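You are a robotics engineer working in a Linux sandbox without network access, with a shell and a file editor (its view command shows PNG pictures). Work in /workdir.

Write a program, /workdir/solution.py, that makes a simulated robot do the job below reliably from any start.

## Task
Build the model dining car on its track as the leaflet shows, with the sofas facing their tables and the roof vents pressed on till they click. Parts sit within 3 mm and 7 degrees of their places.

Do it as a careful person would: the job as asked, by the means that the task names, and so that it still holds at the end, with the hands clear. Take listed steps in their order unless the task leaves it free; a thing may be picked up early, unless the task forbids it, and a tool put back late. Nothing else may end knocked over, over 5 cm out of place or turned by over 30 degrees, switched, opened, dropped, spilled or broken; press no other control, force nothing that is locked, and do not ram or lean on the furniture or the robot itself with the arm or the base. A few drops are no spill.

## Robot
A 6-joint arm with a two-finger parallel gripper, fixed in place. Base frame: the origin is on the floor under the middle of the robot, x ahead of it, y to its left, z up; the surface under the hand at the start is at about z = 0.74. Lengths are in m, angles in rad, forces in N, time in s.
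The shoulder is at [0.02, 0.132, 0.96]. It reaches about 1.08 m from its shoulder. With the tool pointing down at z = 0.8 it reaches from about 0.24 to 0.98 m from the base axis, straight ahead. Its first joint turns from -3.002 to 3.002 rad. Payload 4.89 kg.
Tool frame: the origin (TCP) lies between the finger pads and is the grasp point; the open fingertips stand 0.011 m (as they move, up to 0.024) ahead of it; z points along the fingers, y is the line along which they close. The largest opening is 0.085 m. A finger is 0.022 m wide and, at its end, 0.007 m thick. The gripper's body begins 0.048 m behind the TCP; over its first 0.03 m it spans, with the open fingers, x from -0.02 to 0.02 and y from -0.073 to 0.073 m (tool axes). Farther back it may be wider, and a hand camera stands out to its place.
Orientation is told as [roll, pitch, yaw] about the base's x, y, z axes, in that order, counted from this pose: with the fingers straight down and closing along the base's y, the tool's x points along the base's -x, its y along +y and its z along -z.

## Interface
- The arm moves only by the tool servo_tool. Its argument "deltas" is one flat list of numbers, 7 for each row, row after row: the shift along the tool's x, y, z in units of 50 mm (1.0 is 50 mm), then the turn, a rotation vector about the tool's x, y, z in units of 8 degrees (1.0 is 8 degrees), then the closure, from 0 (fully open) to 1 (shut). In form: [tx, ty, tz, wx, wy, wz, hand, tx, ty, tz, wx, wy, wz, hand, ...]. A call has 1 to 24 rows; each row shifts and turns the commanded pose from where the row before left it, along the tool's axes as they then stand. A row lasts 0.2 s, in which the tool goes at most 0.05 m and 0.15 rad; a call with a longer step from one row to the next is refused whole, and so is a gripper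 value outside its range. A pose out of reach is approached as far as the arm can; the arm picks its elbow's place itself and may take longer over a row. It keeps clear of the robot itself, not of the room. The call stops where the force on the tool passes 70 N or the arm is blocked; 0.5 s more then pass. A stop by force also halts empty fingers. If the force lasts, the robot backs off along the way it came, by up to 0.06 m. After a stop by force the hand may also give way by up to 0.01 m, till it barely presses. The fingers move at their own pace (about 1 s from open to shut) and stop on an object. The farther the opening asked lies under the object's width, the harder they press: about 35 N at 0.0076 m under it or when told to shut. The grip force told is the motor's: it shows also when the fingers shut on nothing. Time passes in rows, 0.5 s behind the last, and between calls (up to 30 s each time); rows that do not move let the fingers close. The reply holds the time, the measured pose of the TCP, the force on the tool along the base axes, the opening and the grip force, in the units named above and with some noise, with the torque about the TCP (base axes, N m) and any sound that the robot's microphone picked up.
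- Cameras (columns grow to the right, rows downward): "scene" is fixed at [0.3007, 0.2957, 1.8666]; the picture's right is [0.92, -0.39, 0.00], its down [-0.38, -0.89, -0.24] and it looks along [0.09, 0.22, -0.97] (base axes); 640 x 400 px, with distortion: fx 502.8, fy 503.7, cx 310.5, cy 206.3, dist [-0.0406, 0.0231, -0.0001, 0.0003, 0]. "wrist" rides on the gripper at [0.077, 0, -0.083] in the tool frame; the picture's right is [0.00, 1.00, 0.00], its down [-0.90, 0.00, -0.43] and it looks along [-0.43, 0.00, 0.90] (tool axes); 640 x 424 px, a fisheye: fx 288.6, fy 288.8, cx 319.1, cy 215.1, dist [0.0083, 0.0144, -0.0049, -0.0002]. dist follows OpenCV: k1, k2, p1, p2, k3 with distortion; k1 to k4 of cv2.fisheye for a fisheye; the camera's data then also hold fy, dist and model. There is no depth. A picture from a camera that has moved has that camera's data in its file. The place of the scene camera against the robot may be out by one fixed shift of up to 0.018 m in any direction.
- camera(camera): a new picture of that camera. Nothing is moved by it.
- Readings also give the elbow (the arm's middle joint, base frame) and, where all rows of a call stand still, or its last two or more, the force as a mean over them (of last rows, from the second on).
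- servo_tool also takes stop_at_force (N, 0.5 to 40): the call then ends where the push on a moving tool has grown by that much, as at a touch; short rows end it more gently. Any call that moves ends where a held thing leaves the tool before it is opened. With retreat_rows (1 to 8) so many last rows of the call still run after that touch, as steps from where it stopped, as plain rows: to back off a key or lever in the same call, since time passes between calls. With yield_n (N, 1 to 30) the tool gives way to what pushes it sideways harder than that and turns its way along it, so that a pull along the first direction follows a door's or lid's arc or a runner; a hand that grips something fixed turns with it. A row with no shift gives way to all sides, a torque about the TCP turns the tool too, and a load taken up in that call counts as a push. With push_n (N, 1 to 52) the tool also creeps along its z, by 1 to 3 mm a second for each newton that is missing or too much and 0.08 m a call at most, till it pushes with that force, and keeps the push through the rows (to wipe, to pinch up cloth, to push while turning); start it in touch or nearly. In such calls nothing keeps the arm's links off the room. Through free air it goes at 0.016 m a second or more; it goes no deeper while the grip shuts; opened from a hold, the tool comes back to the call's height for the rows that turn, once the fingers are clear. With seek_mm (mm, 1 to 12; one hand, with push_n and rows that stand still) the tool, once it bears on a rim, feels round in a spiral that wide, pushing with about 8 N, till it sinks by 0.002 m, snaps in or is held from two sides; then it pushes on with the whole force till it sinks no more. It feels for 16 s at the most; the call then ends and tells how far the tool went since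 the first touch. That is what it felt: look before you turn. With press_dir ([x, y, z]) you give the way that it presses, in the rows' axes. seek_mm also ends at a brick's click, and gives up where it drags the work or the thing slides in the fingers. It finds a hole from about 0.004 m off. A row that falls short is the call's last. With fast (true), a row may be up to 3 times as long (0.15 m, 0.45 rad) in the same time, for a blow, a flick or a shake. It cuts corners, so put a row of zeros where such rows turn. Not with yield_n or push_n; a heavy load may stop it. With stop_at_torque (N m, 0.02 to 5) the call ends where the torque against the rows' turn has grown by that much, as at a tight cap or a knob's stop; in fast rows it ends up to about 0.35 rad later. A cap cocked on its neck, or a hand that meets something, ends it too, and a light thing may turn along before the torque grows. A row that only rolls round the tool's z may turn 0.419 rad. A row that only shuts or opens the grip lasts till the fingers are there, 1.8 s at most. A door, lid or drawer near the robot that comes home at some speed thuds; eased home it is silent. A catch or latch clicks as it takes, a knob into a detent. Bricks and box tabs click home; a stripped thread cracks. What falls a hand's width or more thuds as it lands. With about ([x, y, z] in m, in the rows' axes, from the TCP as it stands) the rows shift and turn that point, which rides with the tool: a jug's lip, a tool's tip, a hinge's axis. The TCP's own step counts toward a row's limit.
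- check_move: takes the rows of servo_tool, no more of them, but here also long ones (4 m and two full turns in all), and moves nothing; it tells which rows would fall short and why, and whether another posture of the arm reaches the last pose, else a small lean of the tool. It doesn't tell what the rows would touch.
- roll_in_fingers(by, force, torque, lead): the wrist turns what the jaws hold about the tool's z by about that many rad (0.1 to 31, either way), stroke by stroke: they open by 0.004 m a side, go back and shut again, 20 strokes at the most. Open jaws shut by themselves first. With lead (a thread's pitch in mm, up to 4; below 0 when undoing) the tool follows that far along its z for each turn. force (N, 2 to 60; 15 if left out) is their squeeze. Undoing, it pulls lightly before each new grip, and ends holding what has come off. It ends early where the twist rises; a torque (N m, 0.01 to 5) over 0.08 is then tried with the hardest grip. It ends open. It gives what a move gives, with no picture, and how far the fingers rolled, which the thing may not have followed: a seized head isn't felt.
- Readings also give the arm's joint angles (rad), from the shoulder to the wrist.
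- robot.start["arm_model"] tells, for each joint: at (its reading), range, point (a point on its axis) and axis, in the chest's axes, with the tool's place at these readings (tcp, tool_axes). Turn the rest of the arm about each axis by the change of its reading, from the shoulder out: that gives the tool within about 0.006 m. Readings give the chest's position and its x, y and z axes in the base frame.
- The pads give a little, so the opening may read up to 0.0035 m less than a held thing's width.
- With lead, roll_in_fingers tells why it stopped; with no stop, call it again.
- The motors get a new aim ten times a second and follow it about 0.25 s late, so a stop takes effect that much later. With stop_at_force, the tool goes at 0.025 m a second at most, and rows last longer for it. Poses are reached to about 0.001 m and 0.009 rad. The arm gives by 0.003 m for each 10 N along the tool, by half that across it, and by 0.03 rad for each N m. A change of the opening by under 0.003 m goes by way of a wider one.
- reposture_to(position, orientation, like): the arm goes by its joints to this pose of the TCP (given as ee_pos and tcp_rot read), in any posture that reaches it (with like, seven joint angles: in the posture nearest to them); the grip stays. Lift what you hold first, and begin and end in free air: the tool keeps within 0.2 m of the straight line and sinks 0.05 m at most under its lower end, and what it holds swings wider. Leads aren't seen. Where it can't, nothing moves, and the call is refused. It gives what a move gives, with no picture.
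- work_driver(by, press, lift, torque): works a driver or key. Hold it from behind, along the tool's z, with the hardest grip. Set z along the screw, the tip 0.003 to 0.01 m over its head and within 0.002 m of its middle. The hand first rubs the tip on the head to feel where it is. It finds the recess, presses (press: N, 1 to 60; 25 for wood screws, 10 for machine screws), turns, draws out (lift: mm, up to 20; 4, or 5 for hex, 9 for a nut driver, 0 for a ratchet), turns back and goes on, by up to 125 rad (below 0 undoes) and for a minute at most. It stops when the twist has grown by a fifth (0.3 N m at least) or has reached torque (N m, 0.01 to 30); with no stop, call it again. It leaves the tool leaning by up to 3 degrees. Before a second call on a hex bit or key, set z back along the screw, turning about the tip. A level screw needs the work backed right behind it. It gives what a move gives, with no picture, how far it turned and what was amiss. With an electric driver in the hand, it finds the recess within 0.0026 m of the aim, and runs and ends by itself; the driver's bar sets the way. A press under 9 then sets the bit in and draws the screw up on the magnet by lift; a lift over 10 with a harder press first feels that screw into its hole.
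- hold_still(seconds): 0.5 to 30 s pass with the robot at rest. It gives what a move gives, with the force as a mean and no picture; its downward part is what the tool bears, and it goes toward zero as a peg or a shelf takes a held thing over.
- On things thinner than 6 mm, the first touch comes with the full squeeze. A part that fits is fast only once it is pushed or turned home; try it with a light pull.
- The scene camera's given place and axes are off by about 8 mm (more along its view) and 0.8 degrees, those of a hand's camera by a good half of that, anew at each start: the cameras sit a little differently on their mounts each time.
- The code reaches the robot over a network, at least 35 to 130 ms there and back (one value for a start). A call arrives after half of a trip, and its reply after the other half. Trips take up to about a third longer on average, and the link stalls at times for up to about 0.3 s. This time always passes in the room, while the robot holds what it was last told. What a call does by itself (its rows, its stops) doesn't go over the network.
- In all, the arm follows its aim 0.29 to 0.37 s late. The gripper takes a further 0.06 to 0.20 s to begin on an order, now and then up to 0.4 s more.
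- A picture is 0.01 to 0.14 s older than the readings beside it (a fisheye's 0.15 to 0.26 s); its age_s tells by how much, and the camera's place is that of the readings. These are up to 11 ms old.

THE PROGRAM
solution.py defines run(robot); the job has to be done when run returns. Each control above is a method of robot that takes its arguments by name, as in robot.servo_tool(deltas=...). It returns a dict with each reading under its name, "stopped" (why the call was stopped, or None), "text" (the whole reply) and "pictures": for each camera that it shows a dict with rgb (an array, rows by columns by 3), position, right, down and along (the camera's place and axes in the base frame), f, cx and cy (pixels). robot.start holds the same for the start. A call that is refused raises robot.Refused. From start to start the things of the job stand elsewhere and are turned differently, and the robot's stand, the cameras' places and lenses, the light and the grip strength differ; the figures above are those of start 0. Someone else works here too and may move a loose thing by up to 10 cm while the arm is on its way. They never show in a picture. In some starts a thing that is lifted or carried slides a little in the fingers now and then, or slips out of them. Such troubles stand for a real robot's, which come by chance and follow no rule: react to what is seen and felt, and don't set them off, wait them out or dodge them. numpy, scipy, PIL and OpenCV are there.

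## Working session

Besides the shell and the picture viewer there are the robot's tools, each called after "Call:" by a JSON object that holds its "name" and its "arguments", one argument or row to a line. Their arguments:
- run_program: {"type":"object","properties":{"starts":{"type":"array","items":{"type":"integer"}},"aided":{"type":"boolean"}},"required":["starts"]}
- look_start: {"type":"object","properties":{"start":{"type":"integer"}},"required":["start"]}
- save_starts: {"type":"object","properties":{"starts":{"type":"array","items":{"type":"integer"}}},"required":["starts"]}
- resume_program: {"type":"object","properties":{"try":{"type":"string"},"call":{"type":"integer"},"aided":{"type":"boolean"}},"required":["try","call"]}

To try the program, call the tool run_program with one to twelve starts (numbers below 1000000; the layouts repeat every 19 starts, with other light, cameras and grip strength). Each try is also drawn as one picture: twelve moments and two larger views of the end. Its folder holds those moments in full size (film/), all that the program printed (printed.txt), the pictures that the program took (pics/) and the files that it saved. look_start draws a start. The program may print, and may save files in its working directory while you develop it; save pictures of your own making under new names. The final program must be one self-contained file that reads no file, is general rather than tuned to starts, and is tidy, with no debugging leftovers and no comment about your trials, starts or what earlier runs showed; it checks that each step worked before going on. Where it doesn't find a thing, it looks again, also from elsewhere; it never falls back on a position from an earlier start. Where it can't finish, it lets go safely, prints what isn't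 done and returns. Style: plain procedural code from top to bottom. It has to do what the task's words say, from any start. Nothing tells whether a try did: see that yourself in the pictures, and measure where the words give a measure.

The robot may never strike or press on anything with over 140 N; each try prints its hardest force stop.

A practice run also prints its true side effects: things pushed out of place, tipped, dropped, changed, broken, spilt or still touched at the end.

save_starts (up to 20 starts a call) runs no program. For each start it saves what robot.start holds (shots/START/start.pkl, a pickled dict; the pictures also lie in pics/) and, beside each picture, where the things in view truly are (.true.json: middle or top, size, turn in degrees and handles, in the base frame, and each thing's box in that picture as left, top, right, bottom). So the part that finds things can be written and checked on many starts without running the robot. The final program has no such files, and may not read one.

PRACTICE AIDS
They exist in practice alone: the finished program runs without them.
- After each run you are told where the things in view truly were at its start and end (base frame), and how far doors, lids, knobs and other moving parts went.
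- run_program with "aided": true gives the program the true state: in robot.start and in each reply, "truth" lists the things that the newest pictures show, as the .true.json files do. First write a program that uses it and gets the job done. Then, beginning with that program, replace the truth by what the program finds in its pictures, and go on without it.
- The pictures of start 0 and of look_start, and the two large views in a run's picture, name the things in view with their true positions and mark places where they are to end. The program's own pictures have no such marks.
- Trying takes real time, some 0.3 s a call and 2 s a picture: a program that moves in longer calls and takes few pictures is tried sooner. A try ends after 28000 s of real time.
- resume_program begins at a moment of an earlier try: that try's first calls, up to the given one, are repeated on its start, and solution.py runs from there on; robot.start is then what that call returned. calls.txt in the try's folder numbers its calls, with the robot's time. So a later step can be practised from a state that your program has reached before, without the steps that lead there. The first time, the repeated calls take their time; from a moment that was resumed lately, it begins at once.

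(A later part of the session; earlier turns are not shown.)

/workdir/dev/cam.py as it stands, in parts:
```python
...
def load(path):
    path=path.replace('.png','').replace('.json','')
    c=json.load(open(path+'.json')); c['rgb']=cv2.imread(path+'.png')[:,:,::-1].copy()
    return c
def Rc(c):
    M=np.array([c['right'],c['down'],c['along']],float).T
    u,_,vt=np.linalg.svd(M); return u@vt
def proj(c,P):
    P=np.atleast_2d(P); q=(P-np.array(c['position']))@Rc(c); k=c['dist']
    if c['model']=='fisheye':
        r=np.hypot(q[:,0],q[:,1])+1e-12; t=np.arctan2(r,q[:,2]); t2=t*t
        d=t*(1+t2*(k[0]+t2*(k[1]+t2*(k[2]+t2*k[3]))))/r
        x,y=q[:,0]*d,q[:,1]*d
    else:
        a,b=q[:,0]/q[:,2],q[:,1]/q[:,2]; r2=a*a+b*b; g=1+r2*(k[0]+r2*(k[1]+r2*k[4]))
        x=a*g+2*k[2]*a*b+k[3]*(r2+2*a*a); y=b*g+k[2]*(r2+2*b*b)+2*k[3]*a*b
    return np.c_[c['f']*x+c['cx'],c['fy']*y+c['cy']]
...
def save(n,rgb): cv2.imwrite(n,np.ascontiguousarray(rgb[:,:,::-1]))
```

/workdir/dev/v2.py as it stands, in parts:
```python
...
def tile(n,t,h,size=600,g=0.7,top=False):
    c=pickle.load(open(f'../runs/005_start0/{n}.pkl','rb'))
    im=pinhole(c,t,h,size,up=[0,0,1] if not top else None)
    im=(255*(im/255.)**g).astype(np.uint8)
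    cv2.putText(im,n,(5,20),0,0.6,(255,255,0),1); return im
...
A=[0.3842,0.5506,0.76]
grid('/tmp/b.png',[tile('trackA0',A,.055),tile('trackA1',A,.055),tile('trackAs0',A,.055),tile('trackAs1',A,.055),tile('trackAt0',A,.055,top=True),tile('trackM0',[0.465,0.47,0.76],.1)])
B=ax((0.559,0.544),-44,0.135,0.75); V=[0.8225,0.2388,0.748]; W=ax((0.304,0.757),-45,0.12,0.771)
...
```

```bash
cd /workdir/dev
cat > bund.py <<'EOF'
# dev: shape + hand-eye bundle adjustment
from cam import *
from scipy.spatial import ConvexHull
import glob,os
def rigid(v):
    T=np.eye(4); T[:3,:3]=Rot.from_rotvec(v[3:]).as_matrix(); T[:3,3]=v[:3]; return T
def block(x0,x1,y0,y1,z0,z1,b=0.):
    V=[]
    for x,sx in((x0,1),(x1,-1)):
        for y,sy in((y0,1),(y1,-1)):
            for z,sz in((z0,1),(z1,-1)):
                if b==0: V.append([x,y,z])
                else: V+=[[x,y+sy*b,z+sz*b],[x+sx*b,y,z+sz*b],[x+sx*b,y+sy*b,z]]
    return np.array(V,float)
def turned(x,y,prof,n=24):
    a=np.arange(n)*2*np.pi/n
    return np.vstack([np.c_[x+r*np.cos(a),y+r*np.sin(a),np.full(n,z)] for r,z in prof])
def topo(V):
    h=ConvexHull(V); E=[]
    for i,(s,nb) in enumerate(zip(h.simplices,h.neighbors)):
        for k in range(3):
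            j=nb[k]
            if j>i and h.equations[i,:3]@h.equations[j,:3]<0.9999: E.append((s[(k+1)%3],s[(k+2)%3],i,j))
    E=np.array(E); 
    return dict(V=V,planes=np.unique(np.round(h.equations,6),axis=0),ij=E[:,:2],n1=h.equations[E[:,2],:3],n2=h.equations[E[:,3],:3])
def cast(sol,o,D):
    best=np.full(len(D),np.inf); idx=np.full(len(D),-1); nrm=np.zeros((len(D),3))
    for k,s in enumerate(sol):
        P=s['planes']; den=D@P[:,:3].T; num=-(P[:,:3]@o+P[:,3])
        t=num/np.where(abs(den)<1e-12,1e-12,den)
        tin=np.where(den<0,t,-np.inf); f=tin.argmax(1); tin=tin.max(1); tout=np.where(den>=0,t,np.inf).min(1)
        m=(tin<tout)&(tin<best)&(tin>0); best[m]=tin[m]; idx[m]=k; nrm[m]=P[f[m],:3]
    return best,idx,nrm
def samples(sol,col,o,step_px=2.5):
    K=[];I=[];J=[];U=[];X=[];Tn=[]
    for k,s in enumerate(sol):
        a=s['V'][s['ij'][:,0]]; b=s['V'][s['ij'][:,1]]
        f1=((o-a)*s['n1']).sum(1)>0; f2=((o-a)*s['n2']).sum(1)>0
        use=(f1!=f2)|(f1&f2&((s['n1']*s['n2']).sum(1)<0.5))
        for e in np.where(use)[0]:
            L=np.linalg.norm(b[e]-a[e]); px=np.linalg.norm(o-(a[e]+b[e])/2)/288
            n=int(L/px/step_px+0.7)
            if n<1: continue
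            u=(np.arange(n)+.5)/n
            K+=[k]*n; I+=[s['ij'][e,0]]*n; J+=[s['ij'][e,1]]*n; U+=list(u); X.append(a[e]+u[:,None]*(b[e]-a[e])); Tn.append(np.tile((b[e]-a[e])/L,(n,1)))
    K,I,J,U=map(np.array,(K,I,J,U)); X=np.vstack(X); Tn=np.vstack(Tn)
    D=X-o; dist=np.linalg.norm(D,axis=1); m=np.cross(D,Tn); m/=np.linalg.norm(m,axis=1)[:,None]; m*=dist[:,None]*0.0002
    t1,i1,n1=cast(sol,o,D+m); t2,i2,n2=cast(sol,o,D-m)
    col=np.array(list(col)+['bg'])
    near=np.minimum(t1,t2); vis=(near>1-0.003)&(near<1.01)
    with np.errstate(invalid='ignore'):
        same=(col[i1]==col[i2]); flat=same&((n1*n2).sum(1)>0.6)&(abs(t1-t2)<0.02)
    ok=vis&~flat
    return dict(K=K[ok],I=I[ok],J=J[ok],U=U[ok],X=X[ok],T=Tn[ok],same=same[ok])
def pj(c,q):
    k=c['dist']; r=np.hypot(q[:,0],q[:,1])+1e-12; t=np.arctan2(r,q[:,2]); t2=t*t
    d=t*(1+t2*(k[0]+t2*(k[1]+t2*(k[2]+t2*k[3]))))/r
    return np.c_[c['f']*q[:,0]*d+c['cx'],c['fy']*q[:,1]*d+c['cy']]
def find(img,uv,nn,reach):
    s=np.arange(-reach-1.5,reach+1.51,0.5); tt=np.c_[-nn[:,1],nn[:,0]]
    prof=0
    for a in(-1,0,1):
        P=(uv+a*tt)[:,None]+s[None,:,None]*nn[:,None]
        prof=prof+cv2.remap(img,P[...,0].astype(np.float32),P[...,1].astype(np.float32),cv2.INTER_CUBIC)/3
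    g=np.linalg.norm(prof[:,3:]-prof[:,:-3],axis=2); s=(s[3:]+s[:-3])/2
    pk=(g[:,1:-1]>=g[:,2:])&(g[:,1:-1]>g[:,:-2])
    sc=np.where(pk,np.sqrt(g[:,1:-1])*np.exp(-0.5*(s[1:-1]/reach)**2),0); j=sc.argmax(1)+1; i=np.arange(len(g))
    a,b,c=g[i,j-1],g[i,j],g[i,j+1]
    off=s[j]+0.25*(a-c)/np.minimum(a-2*b+c,-1e-6)
    return off,np.where(sc.max(1)>0,b,0)
def given(c):
    T=np.eye(4); T[:3,:3]=Rc(c); T[:3,3]=np.array(c['position'])*1000; return T
def ap(T,X): return X@T[:3,:3].T+T[:3,3]
def posemat(p): return rigid([p[0],p[1],p[2],0,0,np.radians(p[3])])
def bundle(P,objs,pics,free,reaches,mask,sig={},verbose=True,maxd=330):
    """P: dict of params; objs: list of (name, modelfn); pose params name_x.."""
    def geo(P):
        out=[]
        for name,fn in objs:
            parts=fn(P); out.append((posemat([P[name+'_x'],P[name+'_y'],P['z0']+P.get(name+'_z',0),P[name+'_a']]),[v for v,c in parts],[c for v,c in parts]))
        return out,rigid([P['cx'],P['cy'],P['cz'],P['rx']/1e3,P['ry']/1e3,P['rz']/1e3])
    P0=dict(P)
    for reach in reaches:
        G,F=geo(P); obs=[]
        sols=[[topo(v) for v in Vs] for T,Vs,col in G]
        for pi,c in enumerate(pics):
            Tc=given(c)@F; Ti=np.linalg.inv(Tc)
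            for oi,(T,Vs,col) in enumerate(G):
                o=ap(np.linalg.inv(T),Tc[:3,3][None])[0]; allv=np.vstack(Vs)
                if np.linalg.norm(np.clip(o,allv.min(0),allv.max(0))-o)>maxd: continue
                s=samples(sols[oi],col,o); M=Ti@T
                uv=pj(c,ap(M,s['X'])); t=pj(c,ap(M,s['X']+0.05*s['T']))-uv; t/=np.linalg.norm(t,axis=1)[:,None]; nn=np.c_[-t[:,1],t[:,0]]
                ok=(uv[:,0]>5)&(uv[:,0]<634)&(uv[:,1]>5)&(uv[:,1]<418)&(np.linalg.norm(s['X']-o,axis=1)<maxd)
                ok[ok]=mask[uv[ok,1].astype(int),uv[ok,0].astype(int)]
                W=ap(T,s['X'])
                for oj,(T2,_,_) in enumerate(G):
                    if oj!=oi and ok.any() and np.linalg.norm(T2[:3,3]-T[:3,3])<250:
                        T2i=np.linalg.inv(T2); o2=ap(T2i,Tc[:3,3][None])[0]; ok[ok]=cast(sols[oj],o2,ap(T2i,W[ok])-o2)[0]>1
                if ok.sum()<5: continue
                s={k:v[ok] for k,v in s.items()}; uv=uv[ok]; nn=nn[ok]
                off,g=find(c['img'],uv,nn,reach)
                base=np.cumsum([0]+[len(v) for v in Vs])[s['K']]
                obs.append(dict(pi=pi,oi=oi,I=base+s['I'],J=base+s['J'],U=s['U'],tg=uv+off[:,None]*nn,nn=nn,w=np.clip((g-4)/20,0,1)*np.where(s['same'],0.5,1),uv=uv,X=s['X']))
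        def res(P):
            G,F=geo(P); VV=[np.vstack(g[1]) for g in G]; Ti=[np.linalg.inv(given(c)@F) for c in pics]; r=[]
            for b in obs:
                V=VV[b['oi']]; X=V[b['I']]+b['U'][:,None]*(V[b['J']]-V[b['I']]); c=pics[b['pi']]
                c2=dict(f=c['f']+P.get('df',0),fy=c['fy']+P.get('df',0),cx=c['cx']+P.get('du',0),cy=c['cy']+P.get('dv',0),dist=c['dist'])
                r.append(((pj(c2,ap(Ti[b['pi']]@G[b['oi']][0],X))-b['tg'])*b['nn']).sum(1))
            return np.concatenate(r)
        r=res(P); w0=np.concatenate([b['w'] for b in obs])
        Jm=np.array([(res({**P,k:P[k]+0.01})-r)/0.01 for k in free],np.float32).T
        pr=np.array([1/sig.get(k,5.) for k in free]); d=np.zeros(len(free)); cur=np.array([P[k]-P0[k] for k in free])
        for it in range(8):
            e=r+Jm@d; w=w0/(1+(e/max(0.3,reach*0.2))**2)
            H=(Jm*w[:,None]).T@Jm+np.diag(pr**2); d=-np.linalg.solve(H,Jm.T@(w*r)+pr**2*cur)
        for k,x in zip(free,d): P[k]+=x
        if verbose: print('reach',reach,'n',len(r),'med',np.median(abs(e[w0>0.4])).round(3),flush=True)
    i=0
    for b in obs: b['e']=e[i:i+len(b['w'])]; i+=len(b['w'])
    return obs,dict(zip(free,np.sqrt(np.diag(np.linalg.inv(H)))))
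def loadpics(pats):
    out=[]
    for pat in pats:
        for f in sorted(glob.glob(pat)):
            if 'leaf' in f or 'log' in f: continue
            c=pickle.load(open(f,'rb')); c['name']=os.path.basename(f)[:-4]; c['img']=c['rgb'].astype(np.float32); out.append(c)
    return out
def fingermask(pics):
    m=np.percentile([c['rgb'].max(2) for c in pics],15,axis=0)<38
    m=cv2.morphologyEx(m.astype(np.uint8),cv2.MORPH_OPEN,np.ones((3,3)))
    m=cv2.morphologyEx(m,cv2.MORPH_CLOSE,np.ones((15,15)))
    return cv2.dilate(m,np.ones((17,17)))==0
def overlay(pics,obs,name,oi,z=6,size=600,g=0.6):
    pi=[c['name'] for c in pics].index(name); c=pics[pi]; bs=[b for b in obs if b['pi']==pi and b['oi']==oi]
    uv=bs[0]['uv']; ctr=(uv.min(0)+uv.max(0))/2 if z is None or np.isscalar(z) else np.array(z[1:]); 
    z=size/(np.ptp(uv,axis=0).max()+16) if z is None else (z if np.isscalar(z) else z[0])
    M=np.array([[z,0,size/2-z*ctr[0]],[0,z,size/2-z*ctr[1]]])
    im=cv2.warpAffine((255*(c['rgb']/255.)**g).astype(np.uint8),M,(size,size),flags=cv2.INTER_CUBIC)
    for b in bs:
        for u,e,w in zip(b['uv'],b['e'],b['w']):
            p=M@[*u,1]; cv2.circle(im,(int(p[0]*16),int(p[1]*16)),20,(0,255,255) if abs(e)<0.4 else (255,0,0),-1,cv2.LINE_AA,4)
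    cv2.putText(im,name,(5,20),0,0.6,(255,255,0),1); return im
def grid(n,a,k=3):
    a=a+[a[0]*0]*(-len(a)%k); save(n,np.vstack([np.hstack(a[i:i+k]) for i in range(0,len(a),k)]))
EOF
cat > g1.py <<'EOF'
from bund import *
pics=loadpics(['../runs/004_start0/*.pkl','../runs/005_start0/*.pkl']); mask=fingermask(pics)
def sym(a,b,z0,z1,bv=0,x=0,y=0): return block(x-a/2,x+a/2,y-b/2,y+b/2,z0,z1,bv)
def counter(P): return [(sym(P['co_l'],P['co_w'],0,P['co_h'],P['co_b']),'red'),(turned(0,0,[(P['co_r'],P['co_h']-.5),(P['co_r'],P['co_h1']),(P['co_r2'],P['co_h2'])]),'brass')]
def table(P): return [(sym(P['ta_l'],P['ta_w'],P['ta_h0'],P['ta_h'],P['ta_b']),'w'),(sym(P['ta_l2'],P['ta_w2'],0,P['ta_h0']+.2),'w')]
def sofa(P): return [(sym(P['so_l'],P['so_w'],0,P['so_h0'],P['so_b']),'b'),(block(P['so_x0'],P['so_x1'],-P['so_w2']/2,P['so_w2']/2,P['so_h0']-1,P['so_h'],P['so_b2']),'b')]
def end(P):
    L,W,H=P['en_l']/2,P['en_w']/2,P['en_h']; xs=P['en_xs']; y0,y1=P['en_y0'],P['en_y1']; h=P['en_hole']/2
    return [(block(-L,xs,-W,W,0,H),'p'),(block(0,L,-y0,y0,0,H),'p'),(block(0,L,y1,W,0,H),'p'),(block(0,L,-W,-y1,0,H),'p'),(block(-P['en_gx'],-L+1,-P['en_gw']/2,P['en_gw']/2,P['en_g0'],P['en_g1'],0.6),'g'),(block(P['en_hx']-h,P['en_hx']+h,-h,h,H-1,H+0.02),'k')]
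def bogie(P): return [(sym(P['bo_l'],P['bo_w'],P['bo_h0'],P['bo_h'],P['bo_b']),'k'),(turned(0,0,[(P['bo_r'],P['bo_h']-.5),(P['bo_r'],P['bo_h1']),(P['bo_r2'],P['bo_h2'])]),'brass'),(sym(P['bo_l2'],P['bo_w2'],P['bo_z2'],P['bo_h0']+.3),'k'),(sym(P['bo_l3'],2,P['bo_z3'],P['bo_h0']-.5,0,0,P['bo_y3']),'k'),(sym(P['bo_l3'],2,P['bo_z3'],P['bo_h0']-.5,0,0,-P['bo_y3']),'k')]
shape=dict(co_l=22,co_w=36,co_h=24,co_b=.6,co_r=6,co_h1=33,co_r2=2,co_h2=39,ta_l=24,ta_w=36,ta_h0=18,ta_h=21,ta_b=.5,ta_l2=13,ta_w2=33,so_l=18,so_w=36,so_h0=12,so_b=.8,so_x0=-9,so_x1=-4,so_w2=36,so_h=29,so_b2=1,
 en_l=26,en_w=58,en_h=50,en_xs=6.5,en_y0=21.2,en_y1=26.4,en_hole=7,en_gx=16,en_gw=24,en_g0=2,en_g1=46,en_hx=0,bo_l=66,bo_w=44,bo_h0=19,bo_h=21,bo_b=.4,bo_r=4,bo_h1=28,bo_r2=2,bo_h2=30,bo_l2=62,bo_w2=28,bo_z2=2,bo_l3=62,bo_z3=5,bo_y3=21)
P=dict(shape,cx=0,cy=0,cz=0,rx=0,ry=0,rz=0,z0=740,df=0,du=0,dv=0)
O=[('counter',counter,65,660,31),('table',table,251,534,142),('sofa',sofa,309,634,-124),('sofb',sofa,286,580,147),('sofc',sofa,622,254,-11),('sofd',sofa,657,317,159),('end',end,598,154,-102),('enb',end,700,210,-5),('bogie',bogie,188,695,7),('bogib',bogie,856,302,-71)]
pose=[]
for n,f,x,y,a in O: P.update({n+'_x':x,n+'_y':y,n+'_a':a}); pose+=[n+'_x',n+'_y',n+'_a']
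P['end_y']-=1.5; P['enb_x']+=1.5
objs=[(n,f) for n,f,*_ in O]; camk=['cx','cy','cz','rx','ry','rz']
if __name__=='__main__':
    bundle(P,objs,pics,camk,[12,8,5],mask,sig=dict(rx=10,ry=10,rz=10)); print({k:round(P[k],2) for k in camk})
    bundle(P,objs,pics,camk+pose+['z0'],[4,3],mask,sig=dict(rx=10,ry=10,rz=10))
    obs,sd=bundle(P,objs,pics,camk+pose+['z0']+list(shape),[4,3,2,2,1.5],mask,sig=dict(rx=10,ry=10,rz=10,**{k:0.2 for k in shape if '_b' in k}))
    print(' '.join(f'{k}={P[k]:.2f}' for k in sd))
    pickle.dump(P,open('P1.pkl','wb'))
    grid('/tmp/a.png',[overlay(pics,obs,n,o,None) for n,o in [('counter0',0),('table1',1),('sofa1',2),('end21',7),('bogie1',8),('bogie0',8)]])
EOF
time python3 g1.py
```

```text
reach 12 n 13587 med 1.44
reach 8 n 13343 med 1.046
reach 5 n 13316 med 0.851
{'cx': np.float64(0.05), 'cy': np.float64(-0.17), 'cz': np.float64(-6.02), 'rx': np.float64(-1.28), 'ry': np.float64(-6.2), 'rz': np.float64(3.77)}
reach 4 n 13310 med 0.594
reach 3 n 13300 med 0.517
reach 4 n 13287 med 0.239
reach 3 n 12982 med 0.207
reach 2 n 14285 med 0.204
reach 2 n 13704 med 0.198
reach 1.5 n 14241 med 0.194
cx=0.17 cy=0.17 cz=-6.48 rx=-2.77 ry=-6.43 rz=3.35 counter_x=64.67 counter_y=660.15 counter_a=31.61 table_x=251.31 table_y=534.05 table_a=142.50 sofa_x=309.22 sofa_y=634.29 sofa_a=-124.05 sofb_x=286.28 sofb_y=580.37 sofb_a=147.18 sofc_x=622.51 sofc_y=254.72 sofc_a=-11.29 sofd_x=657.53 sofd_y=317.07 sofd_a=158.65 end_x=598.08 end_y=152.54 end_a=-101.83 enb_x=702.78 enb_y=210.55 enb_a=-4.91 bogie_x=188.62 bogie_y=695.28 bogie_a=7.12 bogib_x=856.51 bogib_y=302.09 bogib_a=-70.91 z0=740.31 co_l=21.73 co_w=35.82 co_h=23.52 co_b=0.58 co_r=5.89 co_h1=34.78 co_r2=2.33 co_h2=38.38 ta_l=23.59 ta_w=35.56 ta_h0=20.00 ta_h=21.24 ta_b=0.62 ta_l2=11.48 ta_w2=33.56 so_l=17.93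 so_w=35.85 so_h0=13.09 so_b=0.82 so_x0=-8.12 so_x1=-4.29 so_w2=35.28 so_h=32.38 so_b2=1.01 en_l=24.80 en_w=57.82 en_h=49.76 en_xs=5.70 en_y0=20.93 en_y1=26.15 en_hole=7.00 en_gx=16.59 en_gw=24.38 en_g0=2.31 en_g1=44.05 en_hx=-0.04 bo_l=65.72 bo_w=46.03 bo_h0=21.55 bo_h=21.68 bo_b=0.10 bo_r=3.84 bo_h1=28.56 bo_r2=2.29 bo_h2=30.21 bo_l2=65.57 bo_w2=28.59 bo_z2=4.32 bo_l3=59.39 bo_z3=8.26 bo_y3=21.62Traceback (most recent call last):
  File "/workdir/dev/g1.py", line 25, in <module>
    grid('/tmp/a.png',[overlay(pics,obs,n,o,None) for n,o in [('counter0',0),('table1',1),('sofa1',2),('end21',7),('bogie1',8),('bogie0',8)]])
                       ~~~~~~~^^^^^^^^^^^^^^^^^^^
  File "/workdir/dev/bund.py", line 136, in overlay
    uv=bs[0]['uv']; ctr=(uv.min(0)+uv.max(0))/2 if z is None or np.isscalar(z) else np.array(z[1:]);
       ~~^^^
IndexError: list index out of range

real	0m30.573s
user	0m31.495s
sys	0m0.611s
```

View /tmp/a.png

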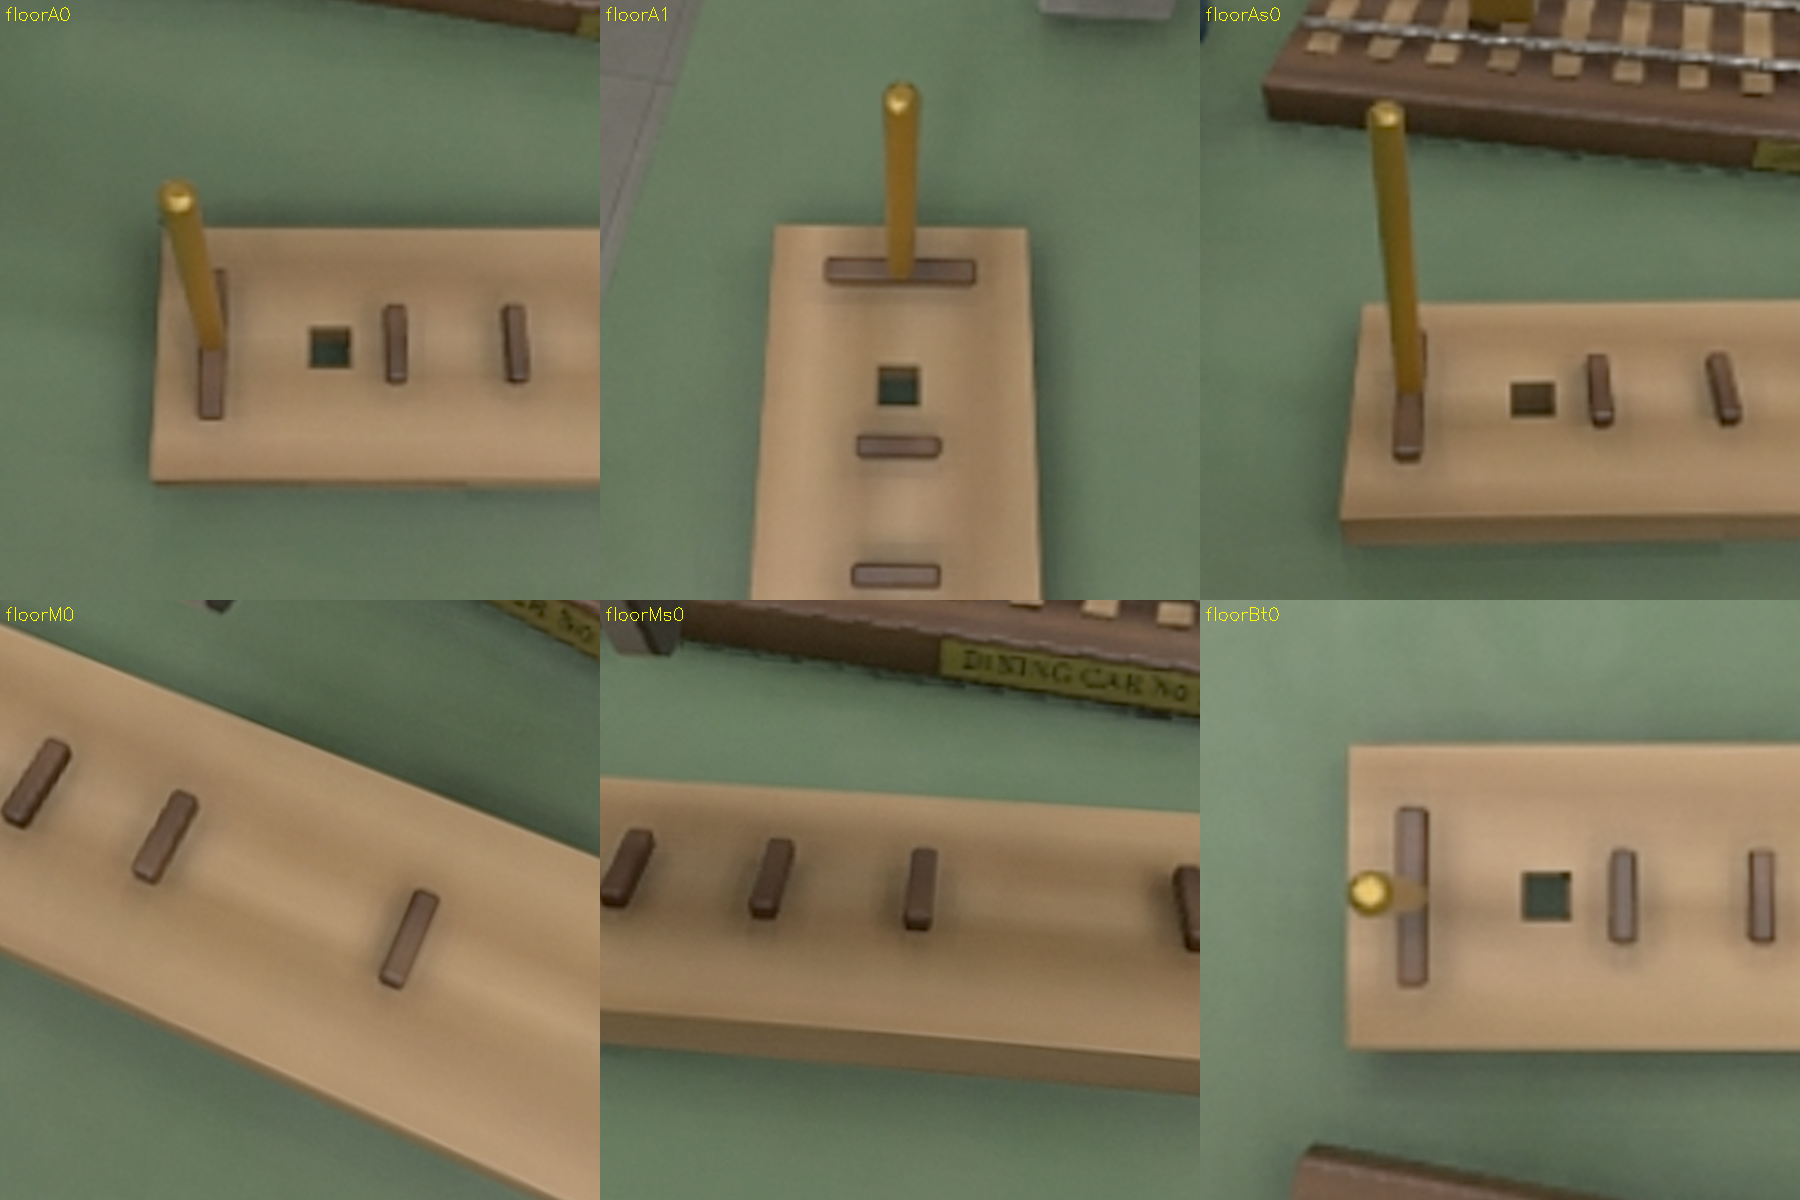

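```bash
cd /workdir/dev; cat > g2.py <<'EOF'
from g1 import *
import g1
P=pickle.load(open('P1.pkl','rb'))
P.update(bo_h0=19.5,bo_h=22,bo_b=.3,so_h=29.5,ta_h0=18.5)
def floor(P):
    h=P['fl_h']; o=[(sym(P['fl_l'],P['fl_w'],0,h),'t')]
    for x in (0,P['fl_x1'],P['fl_x2'],P['fl_x3']):
        for s in ((1,-1) if x else (1,)): o.append((sym(P['fl_rl'],P['fl_rw'],h-2,h+P['fl_rh'],P['fl_rb'],s*x),'br'))
    for s in (1,-1):
        o.append((sym(P['fl_el'],P['fl_ew'],h-2,h+P['fl_eh'],P['fl_rb'],s*P['fl_xr']),'br'))
        o.append((turned(s*P['fl_xr'],0,[(P['fl_r'],h),(P['fl_r'],P['fl_h1']),(P['fl_r2'],P['fl_h2'])],16),'brass'))
        o.append((sym(P['fl_hl'],P['fl_hw'],h-1,h+.02,0,s*P['fl_xh']),'k'))
    return o
def track(P):
    h=P['tr_h']; o=[(sym(P['tr_l'],P['tr_w'],0,h,P['tr_b']),'br')]
    for i in range(20): o.append((sym(P['tr_sl'],P['tr_sw'],h-1,h+P['tr_sh'],0,(i-9.5)*P['tr_sp']),'t'))
    for s in(1,-1):
        o.append((sym(P['tr_rl'],P['tr_rw'],h+P['tr_sh']-.5,h+P['tr_rh'],0,0,s*P['tr_ry']),'steel'))
        o.append((sym(P['tr_bl'],P['tr_bw'],h-2,h+P['tr_bh'],P['tr_bb'],s*P['tr_bx']),'brass'))
    return o
def roof(P):
    W=P['ro_w']/2; pr=[(W,0),(W,P['ro_h0']),(P['ro_y1'],P['ro_h1']),(P['ro_y2'],P['ro_h'])]
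    V=np.array([[sx*P['ro_l']/2,sy*y,z] for sx in(1,-1) for sy in(1,-1) for y,z in pr])
    return [(V,'c')]+[(turned(s*P['ro_x'],0,[(P['ro_r'],P['ro_h']-1),(P['ro_r'],P['ro_h']+.02)],16),'k') for s in(1,-1)]
def vent(P): return [(turned(0,0,[(P['ve_r'],0),(P['ve_r'],P['ve_h1']),(P['ve_r2'],P['ve_h'])]),'brass')]
def rack(P):
    o=[(sym(P['ra_l'],P['ra_w'],0,P['ra_h']),'t')]
    for s in(1,-1): o.append((sym(P['wa_l'],P['wa_w'],6,P['wa_h'],P['wa_b'],0,s*P['wa_y']),'p'))
    return o
shape2=dict(fl_l=300,fl_w=58,fl_h=8,fl_x1=40,fl_x2=66,fl_x3=92,fl_rl=5,fl_rw=18,fl_rh=4,fl_rb=1,fl_el=6,fl_ew=36,fl_eh=4,fl_xr=137,fl_r=3,fl_h1=81,fl_r2=1.5,fl_h2=83,fl_hl=9.5,fl_hw=9.5,fl_xh=108,
 tr_l=350,tr_w=86,tr_h=14,tr_b=1,tr_sl=56,tr_sw=8,tr_sh=.6,tr_sp=17.3,tr_rl=342,tr_rw=3,tr_rh=4,tr_ry=16.5,tr_bl=20,tr_bw=12,tr_bh=13,tr_bb=1.2,tr_bx=110,
 ro_l=306,ro_w=58,ro_h0=8,ro_y1=23,ro_h1=12.5,ro_y2=10,ro_h=15,ro_x=137,ro_r=4,ve_r=8.5,ve_h1=11,ve_r2=4,ve_h=15,ra_l=280,ra_w=80,ra_h=20,wa_l=262,wa_w=4,wa_h=56,wa_b=.3,wa_y=25)
P.update(shape2)
O2=[('floor',floor,405,365,146),('track',track,465,470,-44),('roof',roof,559,544,-44),('vent',vent,822,239,0),('venb',vent,673,536,0),('rack',rack,321.5,774.5,-45)]
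for n,f,x,y,a in O2: P.update({n+'_x':x,n+'_y':y,n+'_a':a})
if __name__=='__main__':
  # ortho views for first guesses
  F=rigid([P['cx'],P['cy'],P['cz'],P['rx']/1e3,P['ry']/1e3,P['rz']/1e3]); names=[c['name'] for c in pics]
  def tri(a,ua,b,ub): pass
  def ortho(name,ctr,ang,z,hx,hy,res):
    c=pics[names.index(name)]; T=np.linalg.inv(given(c)@F)@posemat([ctr[0],ctr[1],740+z,ang])
    X,Y=np.meshgrid(np.arange(-hx,hx,res),np.arange(hy,-hy,-res)); uv=pj(c,ap(T,np.c_[X.ravel(),Y.ravel(),0*X.ravel()])).reshape(*X.shape,2).astype(np.float32)
    im=cv2.remap((255*(c['rgb']/255.)**.7).astype(np.uint8),uv[...,0],uv[...,1],cv2.INTER_CUBIC)
    for x in range(-180,181,20): cv2.line(im,(int((x+hx)/res),0),(int((x+hx)/res),12),(255,255,0)); cv2.putText(im,str(x),(int((x+hx)/res)-10,26),0,.4,(255,255,0))
    for y in range(-40,41,10): cv2.line(im,(0,int((hy-y)/res)),(12,int((hy-y)/res)),(255,255,0))
    return im
  save('/tmp/a.png',np.vstack([ortho('floorW0',(405,365),146,8,200,45,.25),ortho('trackAt0',(465,470),-44,14,200,55,.25),ortho('trackB0',(465,470),-44,14,200,55,.25)]))
EOF
python3 g2.py
```

```text
(no output)
```

View /tmp/a.png

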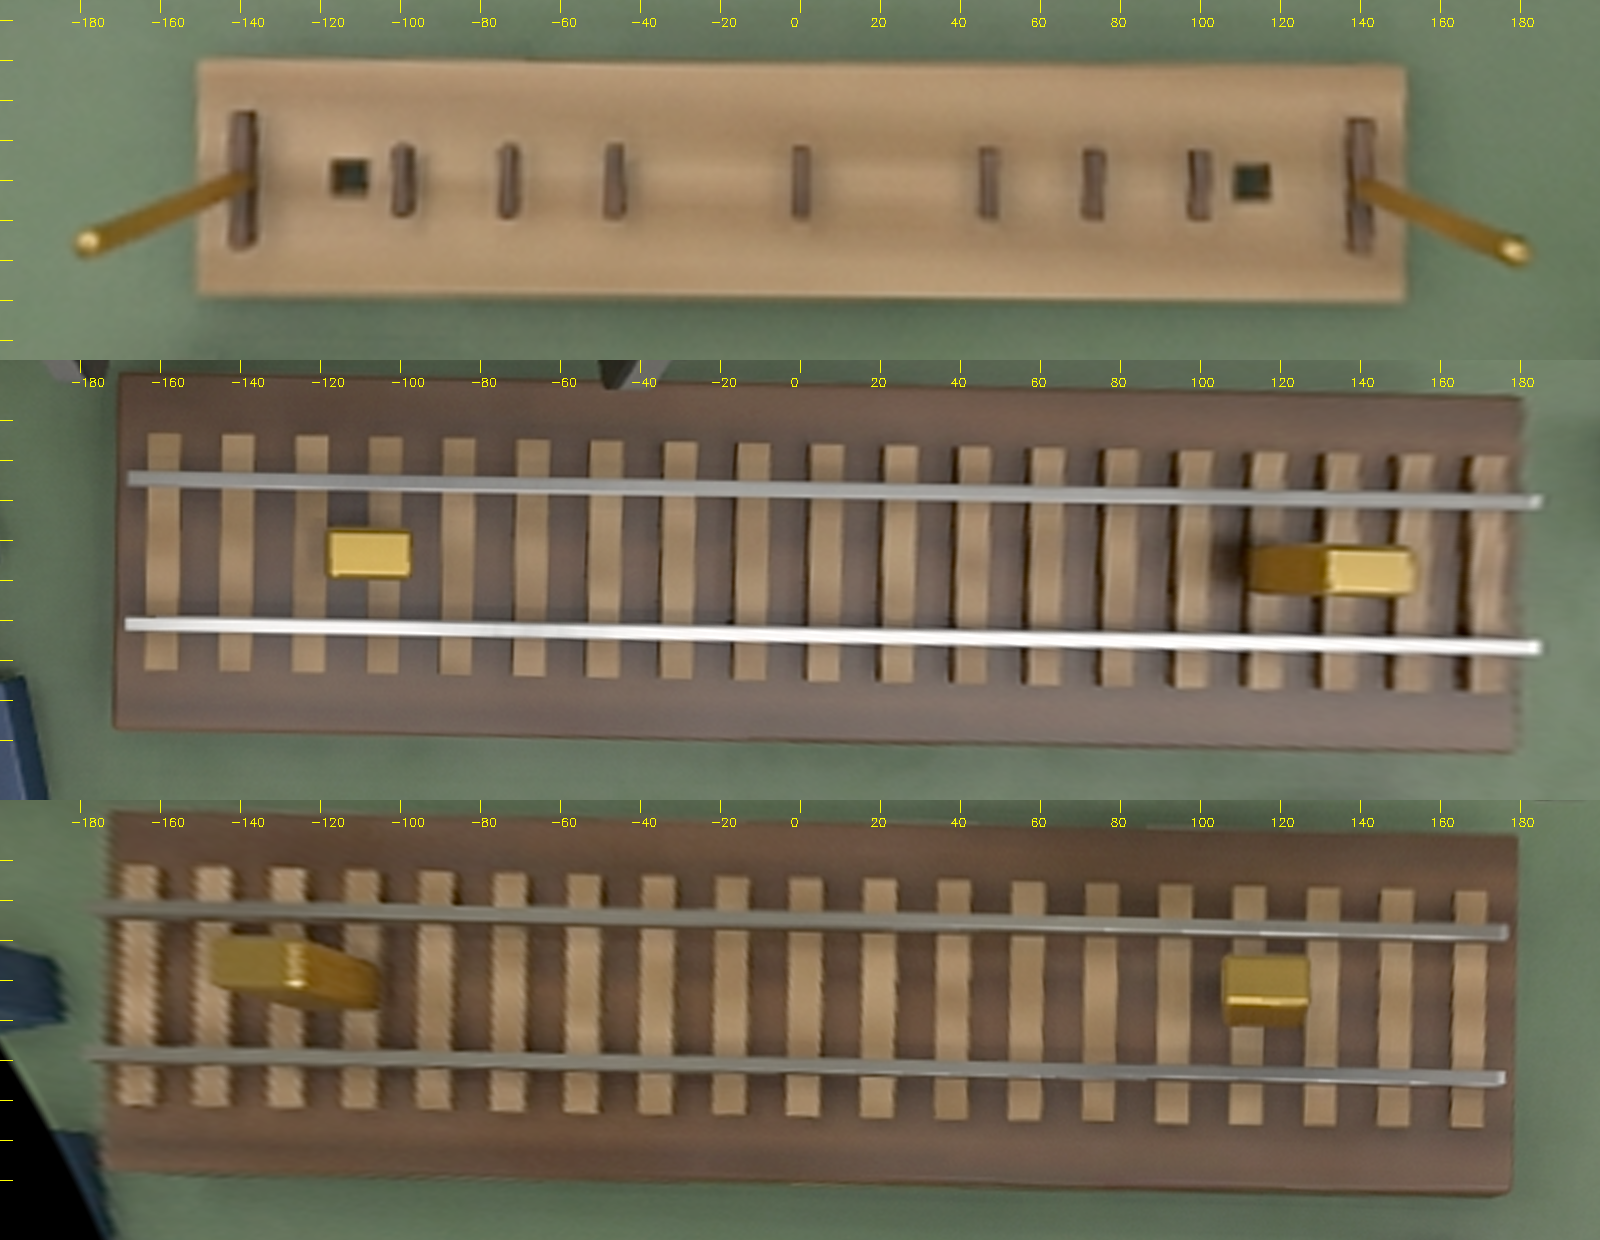

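```bash
cd /workdir/dev; sed -i 's/for i in range(20): o.append((sym(P\[.tr_sl.\],P\[.tr_sw.\],h-1,h+P\[.tr_sh.\],0,(i-9.5)/for i in range(19): o.append((sym(P["tr_sl"],P["tr_sw"],h-1,h+P["tr_sh"],0,(i-9)/' g2.py; cat > g3.py <<'EOF'
from g2 import *
import g1,g2
P=g2.P
P.update(fl_x1=46,fl_x2=72,fl_x3=98,fl_xr=137.5,fl_xh=112,fl_ew=32,fl_hl=9,fl_hw=9,floor_a=145.7,tr_sp=18.2,tr_w=87,tr_sw=58,tr_sh=2,tr_rh=5,tr_ry=17.5,tr_bx=112,tr_bh=16,track_a=-45,track_x=465+3*.72-2.3*.69,track_y=470-3*.69-2.3*.72,tr_rl=340)
objs2=[(n,f) for n,f,*_ in O2]; pose2=[n+s for n,*_ in O2 for s in('_x','_y','_a') if not(n[:3]=='ven' and s=='_a')]
bv={k:0.15 for k in list(shape)+list(shape2) if k.endswith(('_b','_b2','_rb','_bb'))}
if __name__=='__main__':
  bundle(P,objs2,pics,pose2,[10,6,4],mask,maxd=300)
  obs,sd=bundle(P,objs2,pics,pose2+list(shape2),[4,3,3,2,2],mask,sig={**{k:1. for k in shape2},**bv},maxd=260)
  print(' '.join(f'{k}={P[k]:.2f}' for k in sd))
  obs,sd=bundle(P,objs+objs2,pics,camk+['z0']+pose+pose2+list(shape)+list(shape2),[2,1.5],mask,sig={**{k:.5 for k in [*shape,*shape2]},**bv},maxd=230)
  print(' '.join(f'{k}={P[k]:.2f}' for k in sd))
  pickle.dump((P,obs),open('P2.pkl','wb'))
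EOF
time python3 g3.py; cat > g4.py <<'EOF'
from g2 import *
P,obs=pickle.load(open('P2.pkl','rb'))
grid('/tmp/a.png',[overlay(pics,obs,n,o,z,size=500) for n,o,z in [('counter0',0,None),('table1',1,None),('sofa1',2,None),('end21',7,None),('bogie1',8,None),('floorAs0',10,(3,320,195)),('trackAs0',11,(3,320,195)),('roofB1',12,(3,320,195)),('vents0',13,None)]])
EOF
python3 g4.py
```

```text
reach 10 n 44585 med 3.446
reach 6 n 44740 med 1.65
reach 4 n 44830 med 1.147
reach 4 n 35705 med 0.589
reach 3 n 35975 med 0.457
reach 3 n 25477 med 0.334
reach 2 n 25831 med 0.306
reach 2 n 25670 med 0.307
floor_x=405.00 floor_y=365.13 floor_a=145.68 track_x=469.74 track_y=469.27 track_a=-44.32 roof_x=559.46 roof_y=544.77 roof_a=-43.94 vent_x=830.61 vent_y=239.53 venb_x=673.42 venb_y=536.41 rack_x=322.08 rack_y=774.73 rack_a=-44.98 fl_l=299.50 fl_w=57.74 fl_h=9.70 fl_x1=46.01 fl_x2=72.04 fl_x3=98.04 fl_rl=4.82 fl_rw=17.68 fl_rh=5.15 fl_rb=1.01 fl_el=5.83 fl_ew=33.60 fl_eh=5.33 fl_xr=137.40 fl_r=2.86 fl_h1=80.86 fl_r2=1.62 fl_h2=83.02 fl_hl=9.38 fl_hw=9.34 fl_xh=111.99 tr_l=347.94 tr_w=87.48 tr_h=16.97 tr_b=0.97 tr_sl=56.01 tr_sw=58.15 tr_sh=-0.47 tr_sp=18.33 tr_rl=339.97 tr_rw=0.93 tr_rh=2.88 tr_ry=17.60 tr_bl=18.75 tr_bw=13.91 tr_bh=15.97 tr_bb=1.17 tr_bx=111.83 ro_l=305.71 ro_w=57.33 ro_h0=8.16 ro_y1=22.71 ro_h1=12.50 ro_y2=10.39 ro_h=14.79 ro_x=137.46 ro_r=3.83 ve_r=8.54 ve_h1=10.93 ve_r2=3.98 ve_h=14.97 ra_l=279.53 ra_w=83.81 ra_h=19.28 wa_l=261.70 wa_w=4.06 wa_h=55.27 wa_b=0.40 wa_y=25.03
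reach 2 n 26560 med 0.249
reach 1.5 n 26663 med 0.245
cx=0.10 cy=0.41 cz=-6.52 rx=-1.90 ry=-6.62 rz=3.68 z0=740.57 counter_x=64.71 counter_y=660.26 counter_a=31.62 table_x=251.41 table_y=534.18 table_a=142.52 sofa_x=309.27 sofa_y=634.29 sofa_a=-123.96 sofb_x=286.40 sofb_y=580.39 sofb_a=147.17 sofc_x=622.42 sofc_y=254.68 sofc_a=-11.01 sofd_x=657.61 sofd_y=316.94 sofd_a=158.58 end_x=598.11 end_y=152.48 end_a=-101.75 enb_x=702.70 enb_y=210.45 enb_a=-4.88 bogie_x=188.66 bogie_y=695.29 bogie_a=7.16 bogib_x=856.49 bogib_y=301.98 bogib_a=-70.98 floor_x=405.04 floor_y=365.13 floor_a=145.66 track_x=469.96 track_y=469.49 track_a=-44.66 roof_x=559.44 roof_y=544.72 roof_a=-43.99 vent_x=830.63 vent_y=239.47 venb_x=673.45 venb_y=536.26 rack_x=322.21 rack_y=774.65 rack_a=-44.97 co_l=21.78 co_w=35.75 co_h=23.37 co_b=0.54 co_r=5.87 co_h1=34.69 co_r2=2.29 co_h2=38.30 ta_l=23.51 ta_w=35.31 ta_h0=19.42 ta_h=21.20 ta_b=0.71 ta_l2=11.66 ta_w2=33.47 so_l=17.93 so_w=35.91 so_h0=12.73 so_b=0.74 so_x0=-8.60 so_x1=-4.47 so_w2=35.38 so_h=29.37 so_b2=0.95 en_l=24.81 en_w=57.82 en_h=49.70 en_xs=5.70 en_y0=20.92 en_y1=26.13 en_hole=7.04 en_gx=16.58 en_gw=24.38 en_g0=2.20 en_g1=43.93 en_hx=-0.05 bo_l=65.77 bo_w=46.04 bo_h0=19.54 bo_h=21.69 bo_b=0.19 bo_r=3.87 bo_h1=28.50 bo_r2=2.23 bo_h2=30.14 bo_l2=65.57 bo_w2=28.64 bo_z2=4.29 bo_l3=59.39 bo_z3=8.10 bo_y3=21.53 fl_l=299.60 fl_w=57.79 fl_h=9.60 fl_x1=46.02 fl_x2=72.04 fl_x3=98.05 fl_rl=4.83 fl_rw=17.67 fl_rh=5.17 fl_rb=1.02 fl_el=5.85 fl_ew=33.70 fl_eh=5.33 fl_xr=137.44 fl_r=2.89 fl_h1=80.89 fl_r2=1.60 fl_h2=82.95 fl_hl=9.38 fl_hw=9.38 fl_xh=112.01 tr_l=347.28 tr_w=87.22 tr_h=17.22 tr_b=0.87 tr_sl=56.01 tr_sw=57.98 tr_sh=-0.73 tr_sp=18.37 tr_rl=339.90 tr_rw=0.08 tr_rh=2.25 tr_ry=17.51 tr_bl=18.69 tr_bw=13.38 tr_bh=15.59 tr_bb=1.19 tr_bx=111.95 ro_l=305.75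 ro_w=57.50 ro_h0=8.03 ro_y1=22.62 ro_h1=12.39 ro_y2=10.45 ro_h=14.67 ro_x=137.49 ro_r=3.85 ve_r=8.55 ve_h1=10.89 ve_r2=3.98 ve_h=14.97 ra_l=279.45 ra_w=83.89 ra_h=19.16 wa_l=261.62 wa_w=3.99 wa_h=55.25 wa_b=0.53 wa_y=25.03
real	1m28.743s
user	1m32.700s
sys	0m1.475s
Traceback (most recent call last):
  File "/workdir/dev/g4.py", line 3, in <module>
    grid('/tmp/a.png',[overlay(pics,obs,n,o,z,size=500) for n,o,z in [('counter0',0,None),('table1',1,None),('sofa1',2,None),('end21',7,None),('bogie1',8,None),('floorAs0',10,(3,320,195)),('trackAs0',11,(3,320,195)),('roofB1',12,(3,320,195)),('vents0',13,None)]])
                       ~~~~~~~^^^^^^^^^^^^^^^^^^^^^^^^^
  File "/workdir/dev/bund.py", line 136, in overlay
    uv=bs[0]['uv']; ctr=(uv.min(0)+uv.max(0))/2 if z is None or np.isscalar(z) else np.array(z[1:]);
       ~~^^^
IndexError: list index out of range
```

```bash
cd /workdir/dev; sed -i 's/for c in pics\],15,axis=0)<38/for c in pics],85,axis=0)<62/' bund.py; sed -i 's/tr_sw=58,/tr_sw=58,tr_sl=8,/; s/tr_sp=18.2/tr_sp=18.33/; s/tr_w=87,/tr_w=88,fl_h=10,fl_rh=5,fl_eh=5,vent_x=830.6,ra_w=84,/' g3.py; time python3 g3.py | tail -3; python3 g4.py
```

```text
reach 2 n 41350 med 0.213
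reach 1.5 n 41333 med 0.209
cx=0.12 cy=0.29 cz=-6.45 rx=-2.40 ry=-6.37 rz=3.44 z0=740.58 counter_x=64.87 counter_y=660.06 counter_a=31.30 table_x=251.31 table_y=534.12 table_a=142.48 sofa_x=309.23 sofa_y=634.27 sofa_a=-124.05 sofb_x=286.36 sofb_y=580.40 sofb_a=147.11 sofc_x=622.37 sofc_y=254.70 sofc_a=-10.94 sofd_x=657.58 sofd_y=316.95 sofd_a=158.60 end_x=598.07 end_y=152.53 end_a=-101.78 enb_x=702.67 enb_y=210.48 enb_a=-4.86 bogie_x=188.62 bogie_y=695.31 bogie_a=7.16 bogib_x=856.51 bogib_y=302.06 bogib_a=-70.94 floor_x=405.03 floor_y=365.16 floor_a=145.67 track_x=470.66 track_y=470.54 track_a=-44.99 roof_x=559.43 roof_y=544.72 roof_a=-43.96 vent_x=830.49 vent_y=239.50 venb_x=673.42 venb_y=536.31 rack_x=322.12 rack_y=774.62 rack_a=-44.97 co_l=21.65 co_w=35.68 co_h=23.54 co_b=0.53 co_r=5.86 co_h1=34.81 co_r2=2.34 co_h2=38.33 ta_l=23.61 ta_w=35.60 ta_h0=19.31 ta_h=21.06 ta_b=0.71 ta_l2=11.73 ta_w2=33.63 so_l=17.95 so_w=35.87 so_h0=12.67 so_b=0.68 so_x0=-8.28 so_x1=-4.53 so_w2=35.44 so_h=29.35 so_b2=0.96 en_l=24.80 en_w=57.81 en_h=49.62 en_xs=5.69 en_y0=20.95 en_y1=26.11 en_hole=6.97 en_gx=16.49 en_gw=24.38 en_g0=2.22 en_g1=43.96 en_hx=-0.02 bo_l=65.76 bo_w=45.92 bo_h0=19.42 bo_h=21.56 bo_b=0.15 bo_r=3.90 bo_h1=28.40 bo_r2=2.18 bo_h2=30.08 bo_l2=65.57 bo_w2=28.62 bo_z2=4.23 bo_l3=59.39 bo_z3=7.95 bo_y3=21.55 fl_l=299.65 fl_w=57.81 fl_h=9.49 fl_x1=46.01 fl_x2=72.05 fl_x3=98.03 fl_rl=4.80 fl_rw=17.69 fl_rh=5.19 fl_rb=1.03 fl_el=5.80 fl_ew=33.72 fl_eh=5.35 fl_xr=137.50 fl_r=2.89 fl_h1=81.18 fl_r2=1.50 fl_h2=82.90 fl_hl=9.34 fl_hw=9.37 fl_xh=112.04 tr_l=349.69 tr_w=89.28 tr_h=16.64 tr_b=2.08 tr_sl=7.77 tr_sw=57.75 tr_sh=0.88 tr_sp=18.00 tr_rl=339.55 tr_rw=3.23 tr_rh=3.99 tr_ry=17.49 tr_bl=19.54 tr_bw=11.80 tr_bh=15.94 tr_bb=1.20 tr_bx=112.14 ro_l=305.84 ro_w=57.55 ro_h0=7.88 ro_y1=22.54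 ro_h1=12.30 ro_y2=10.42 ro_h=14.52 ro_x=137.52 ro_r=3.90 ve_r=8.55 ve_h1=10.69 ve_r2=3.88 ve_h=14.85 ra_l=279.69 ra_w=83.93 ra_h=19.17 wa_l=261.58 wa_w=4.08 wa_h=55.14 wa_b=0.51 wa_y=25.02
real	1m39.430s
user	1m43.175s
sys	0m1.992s
```

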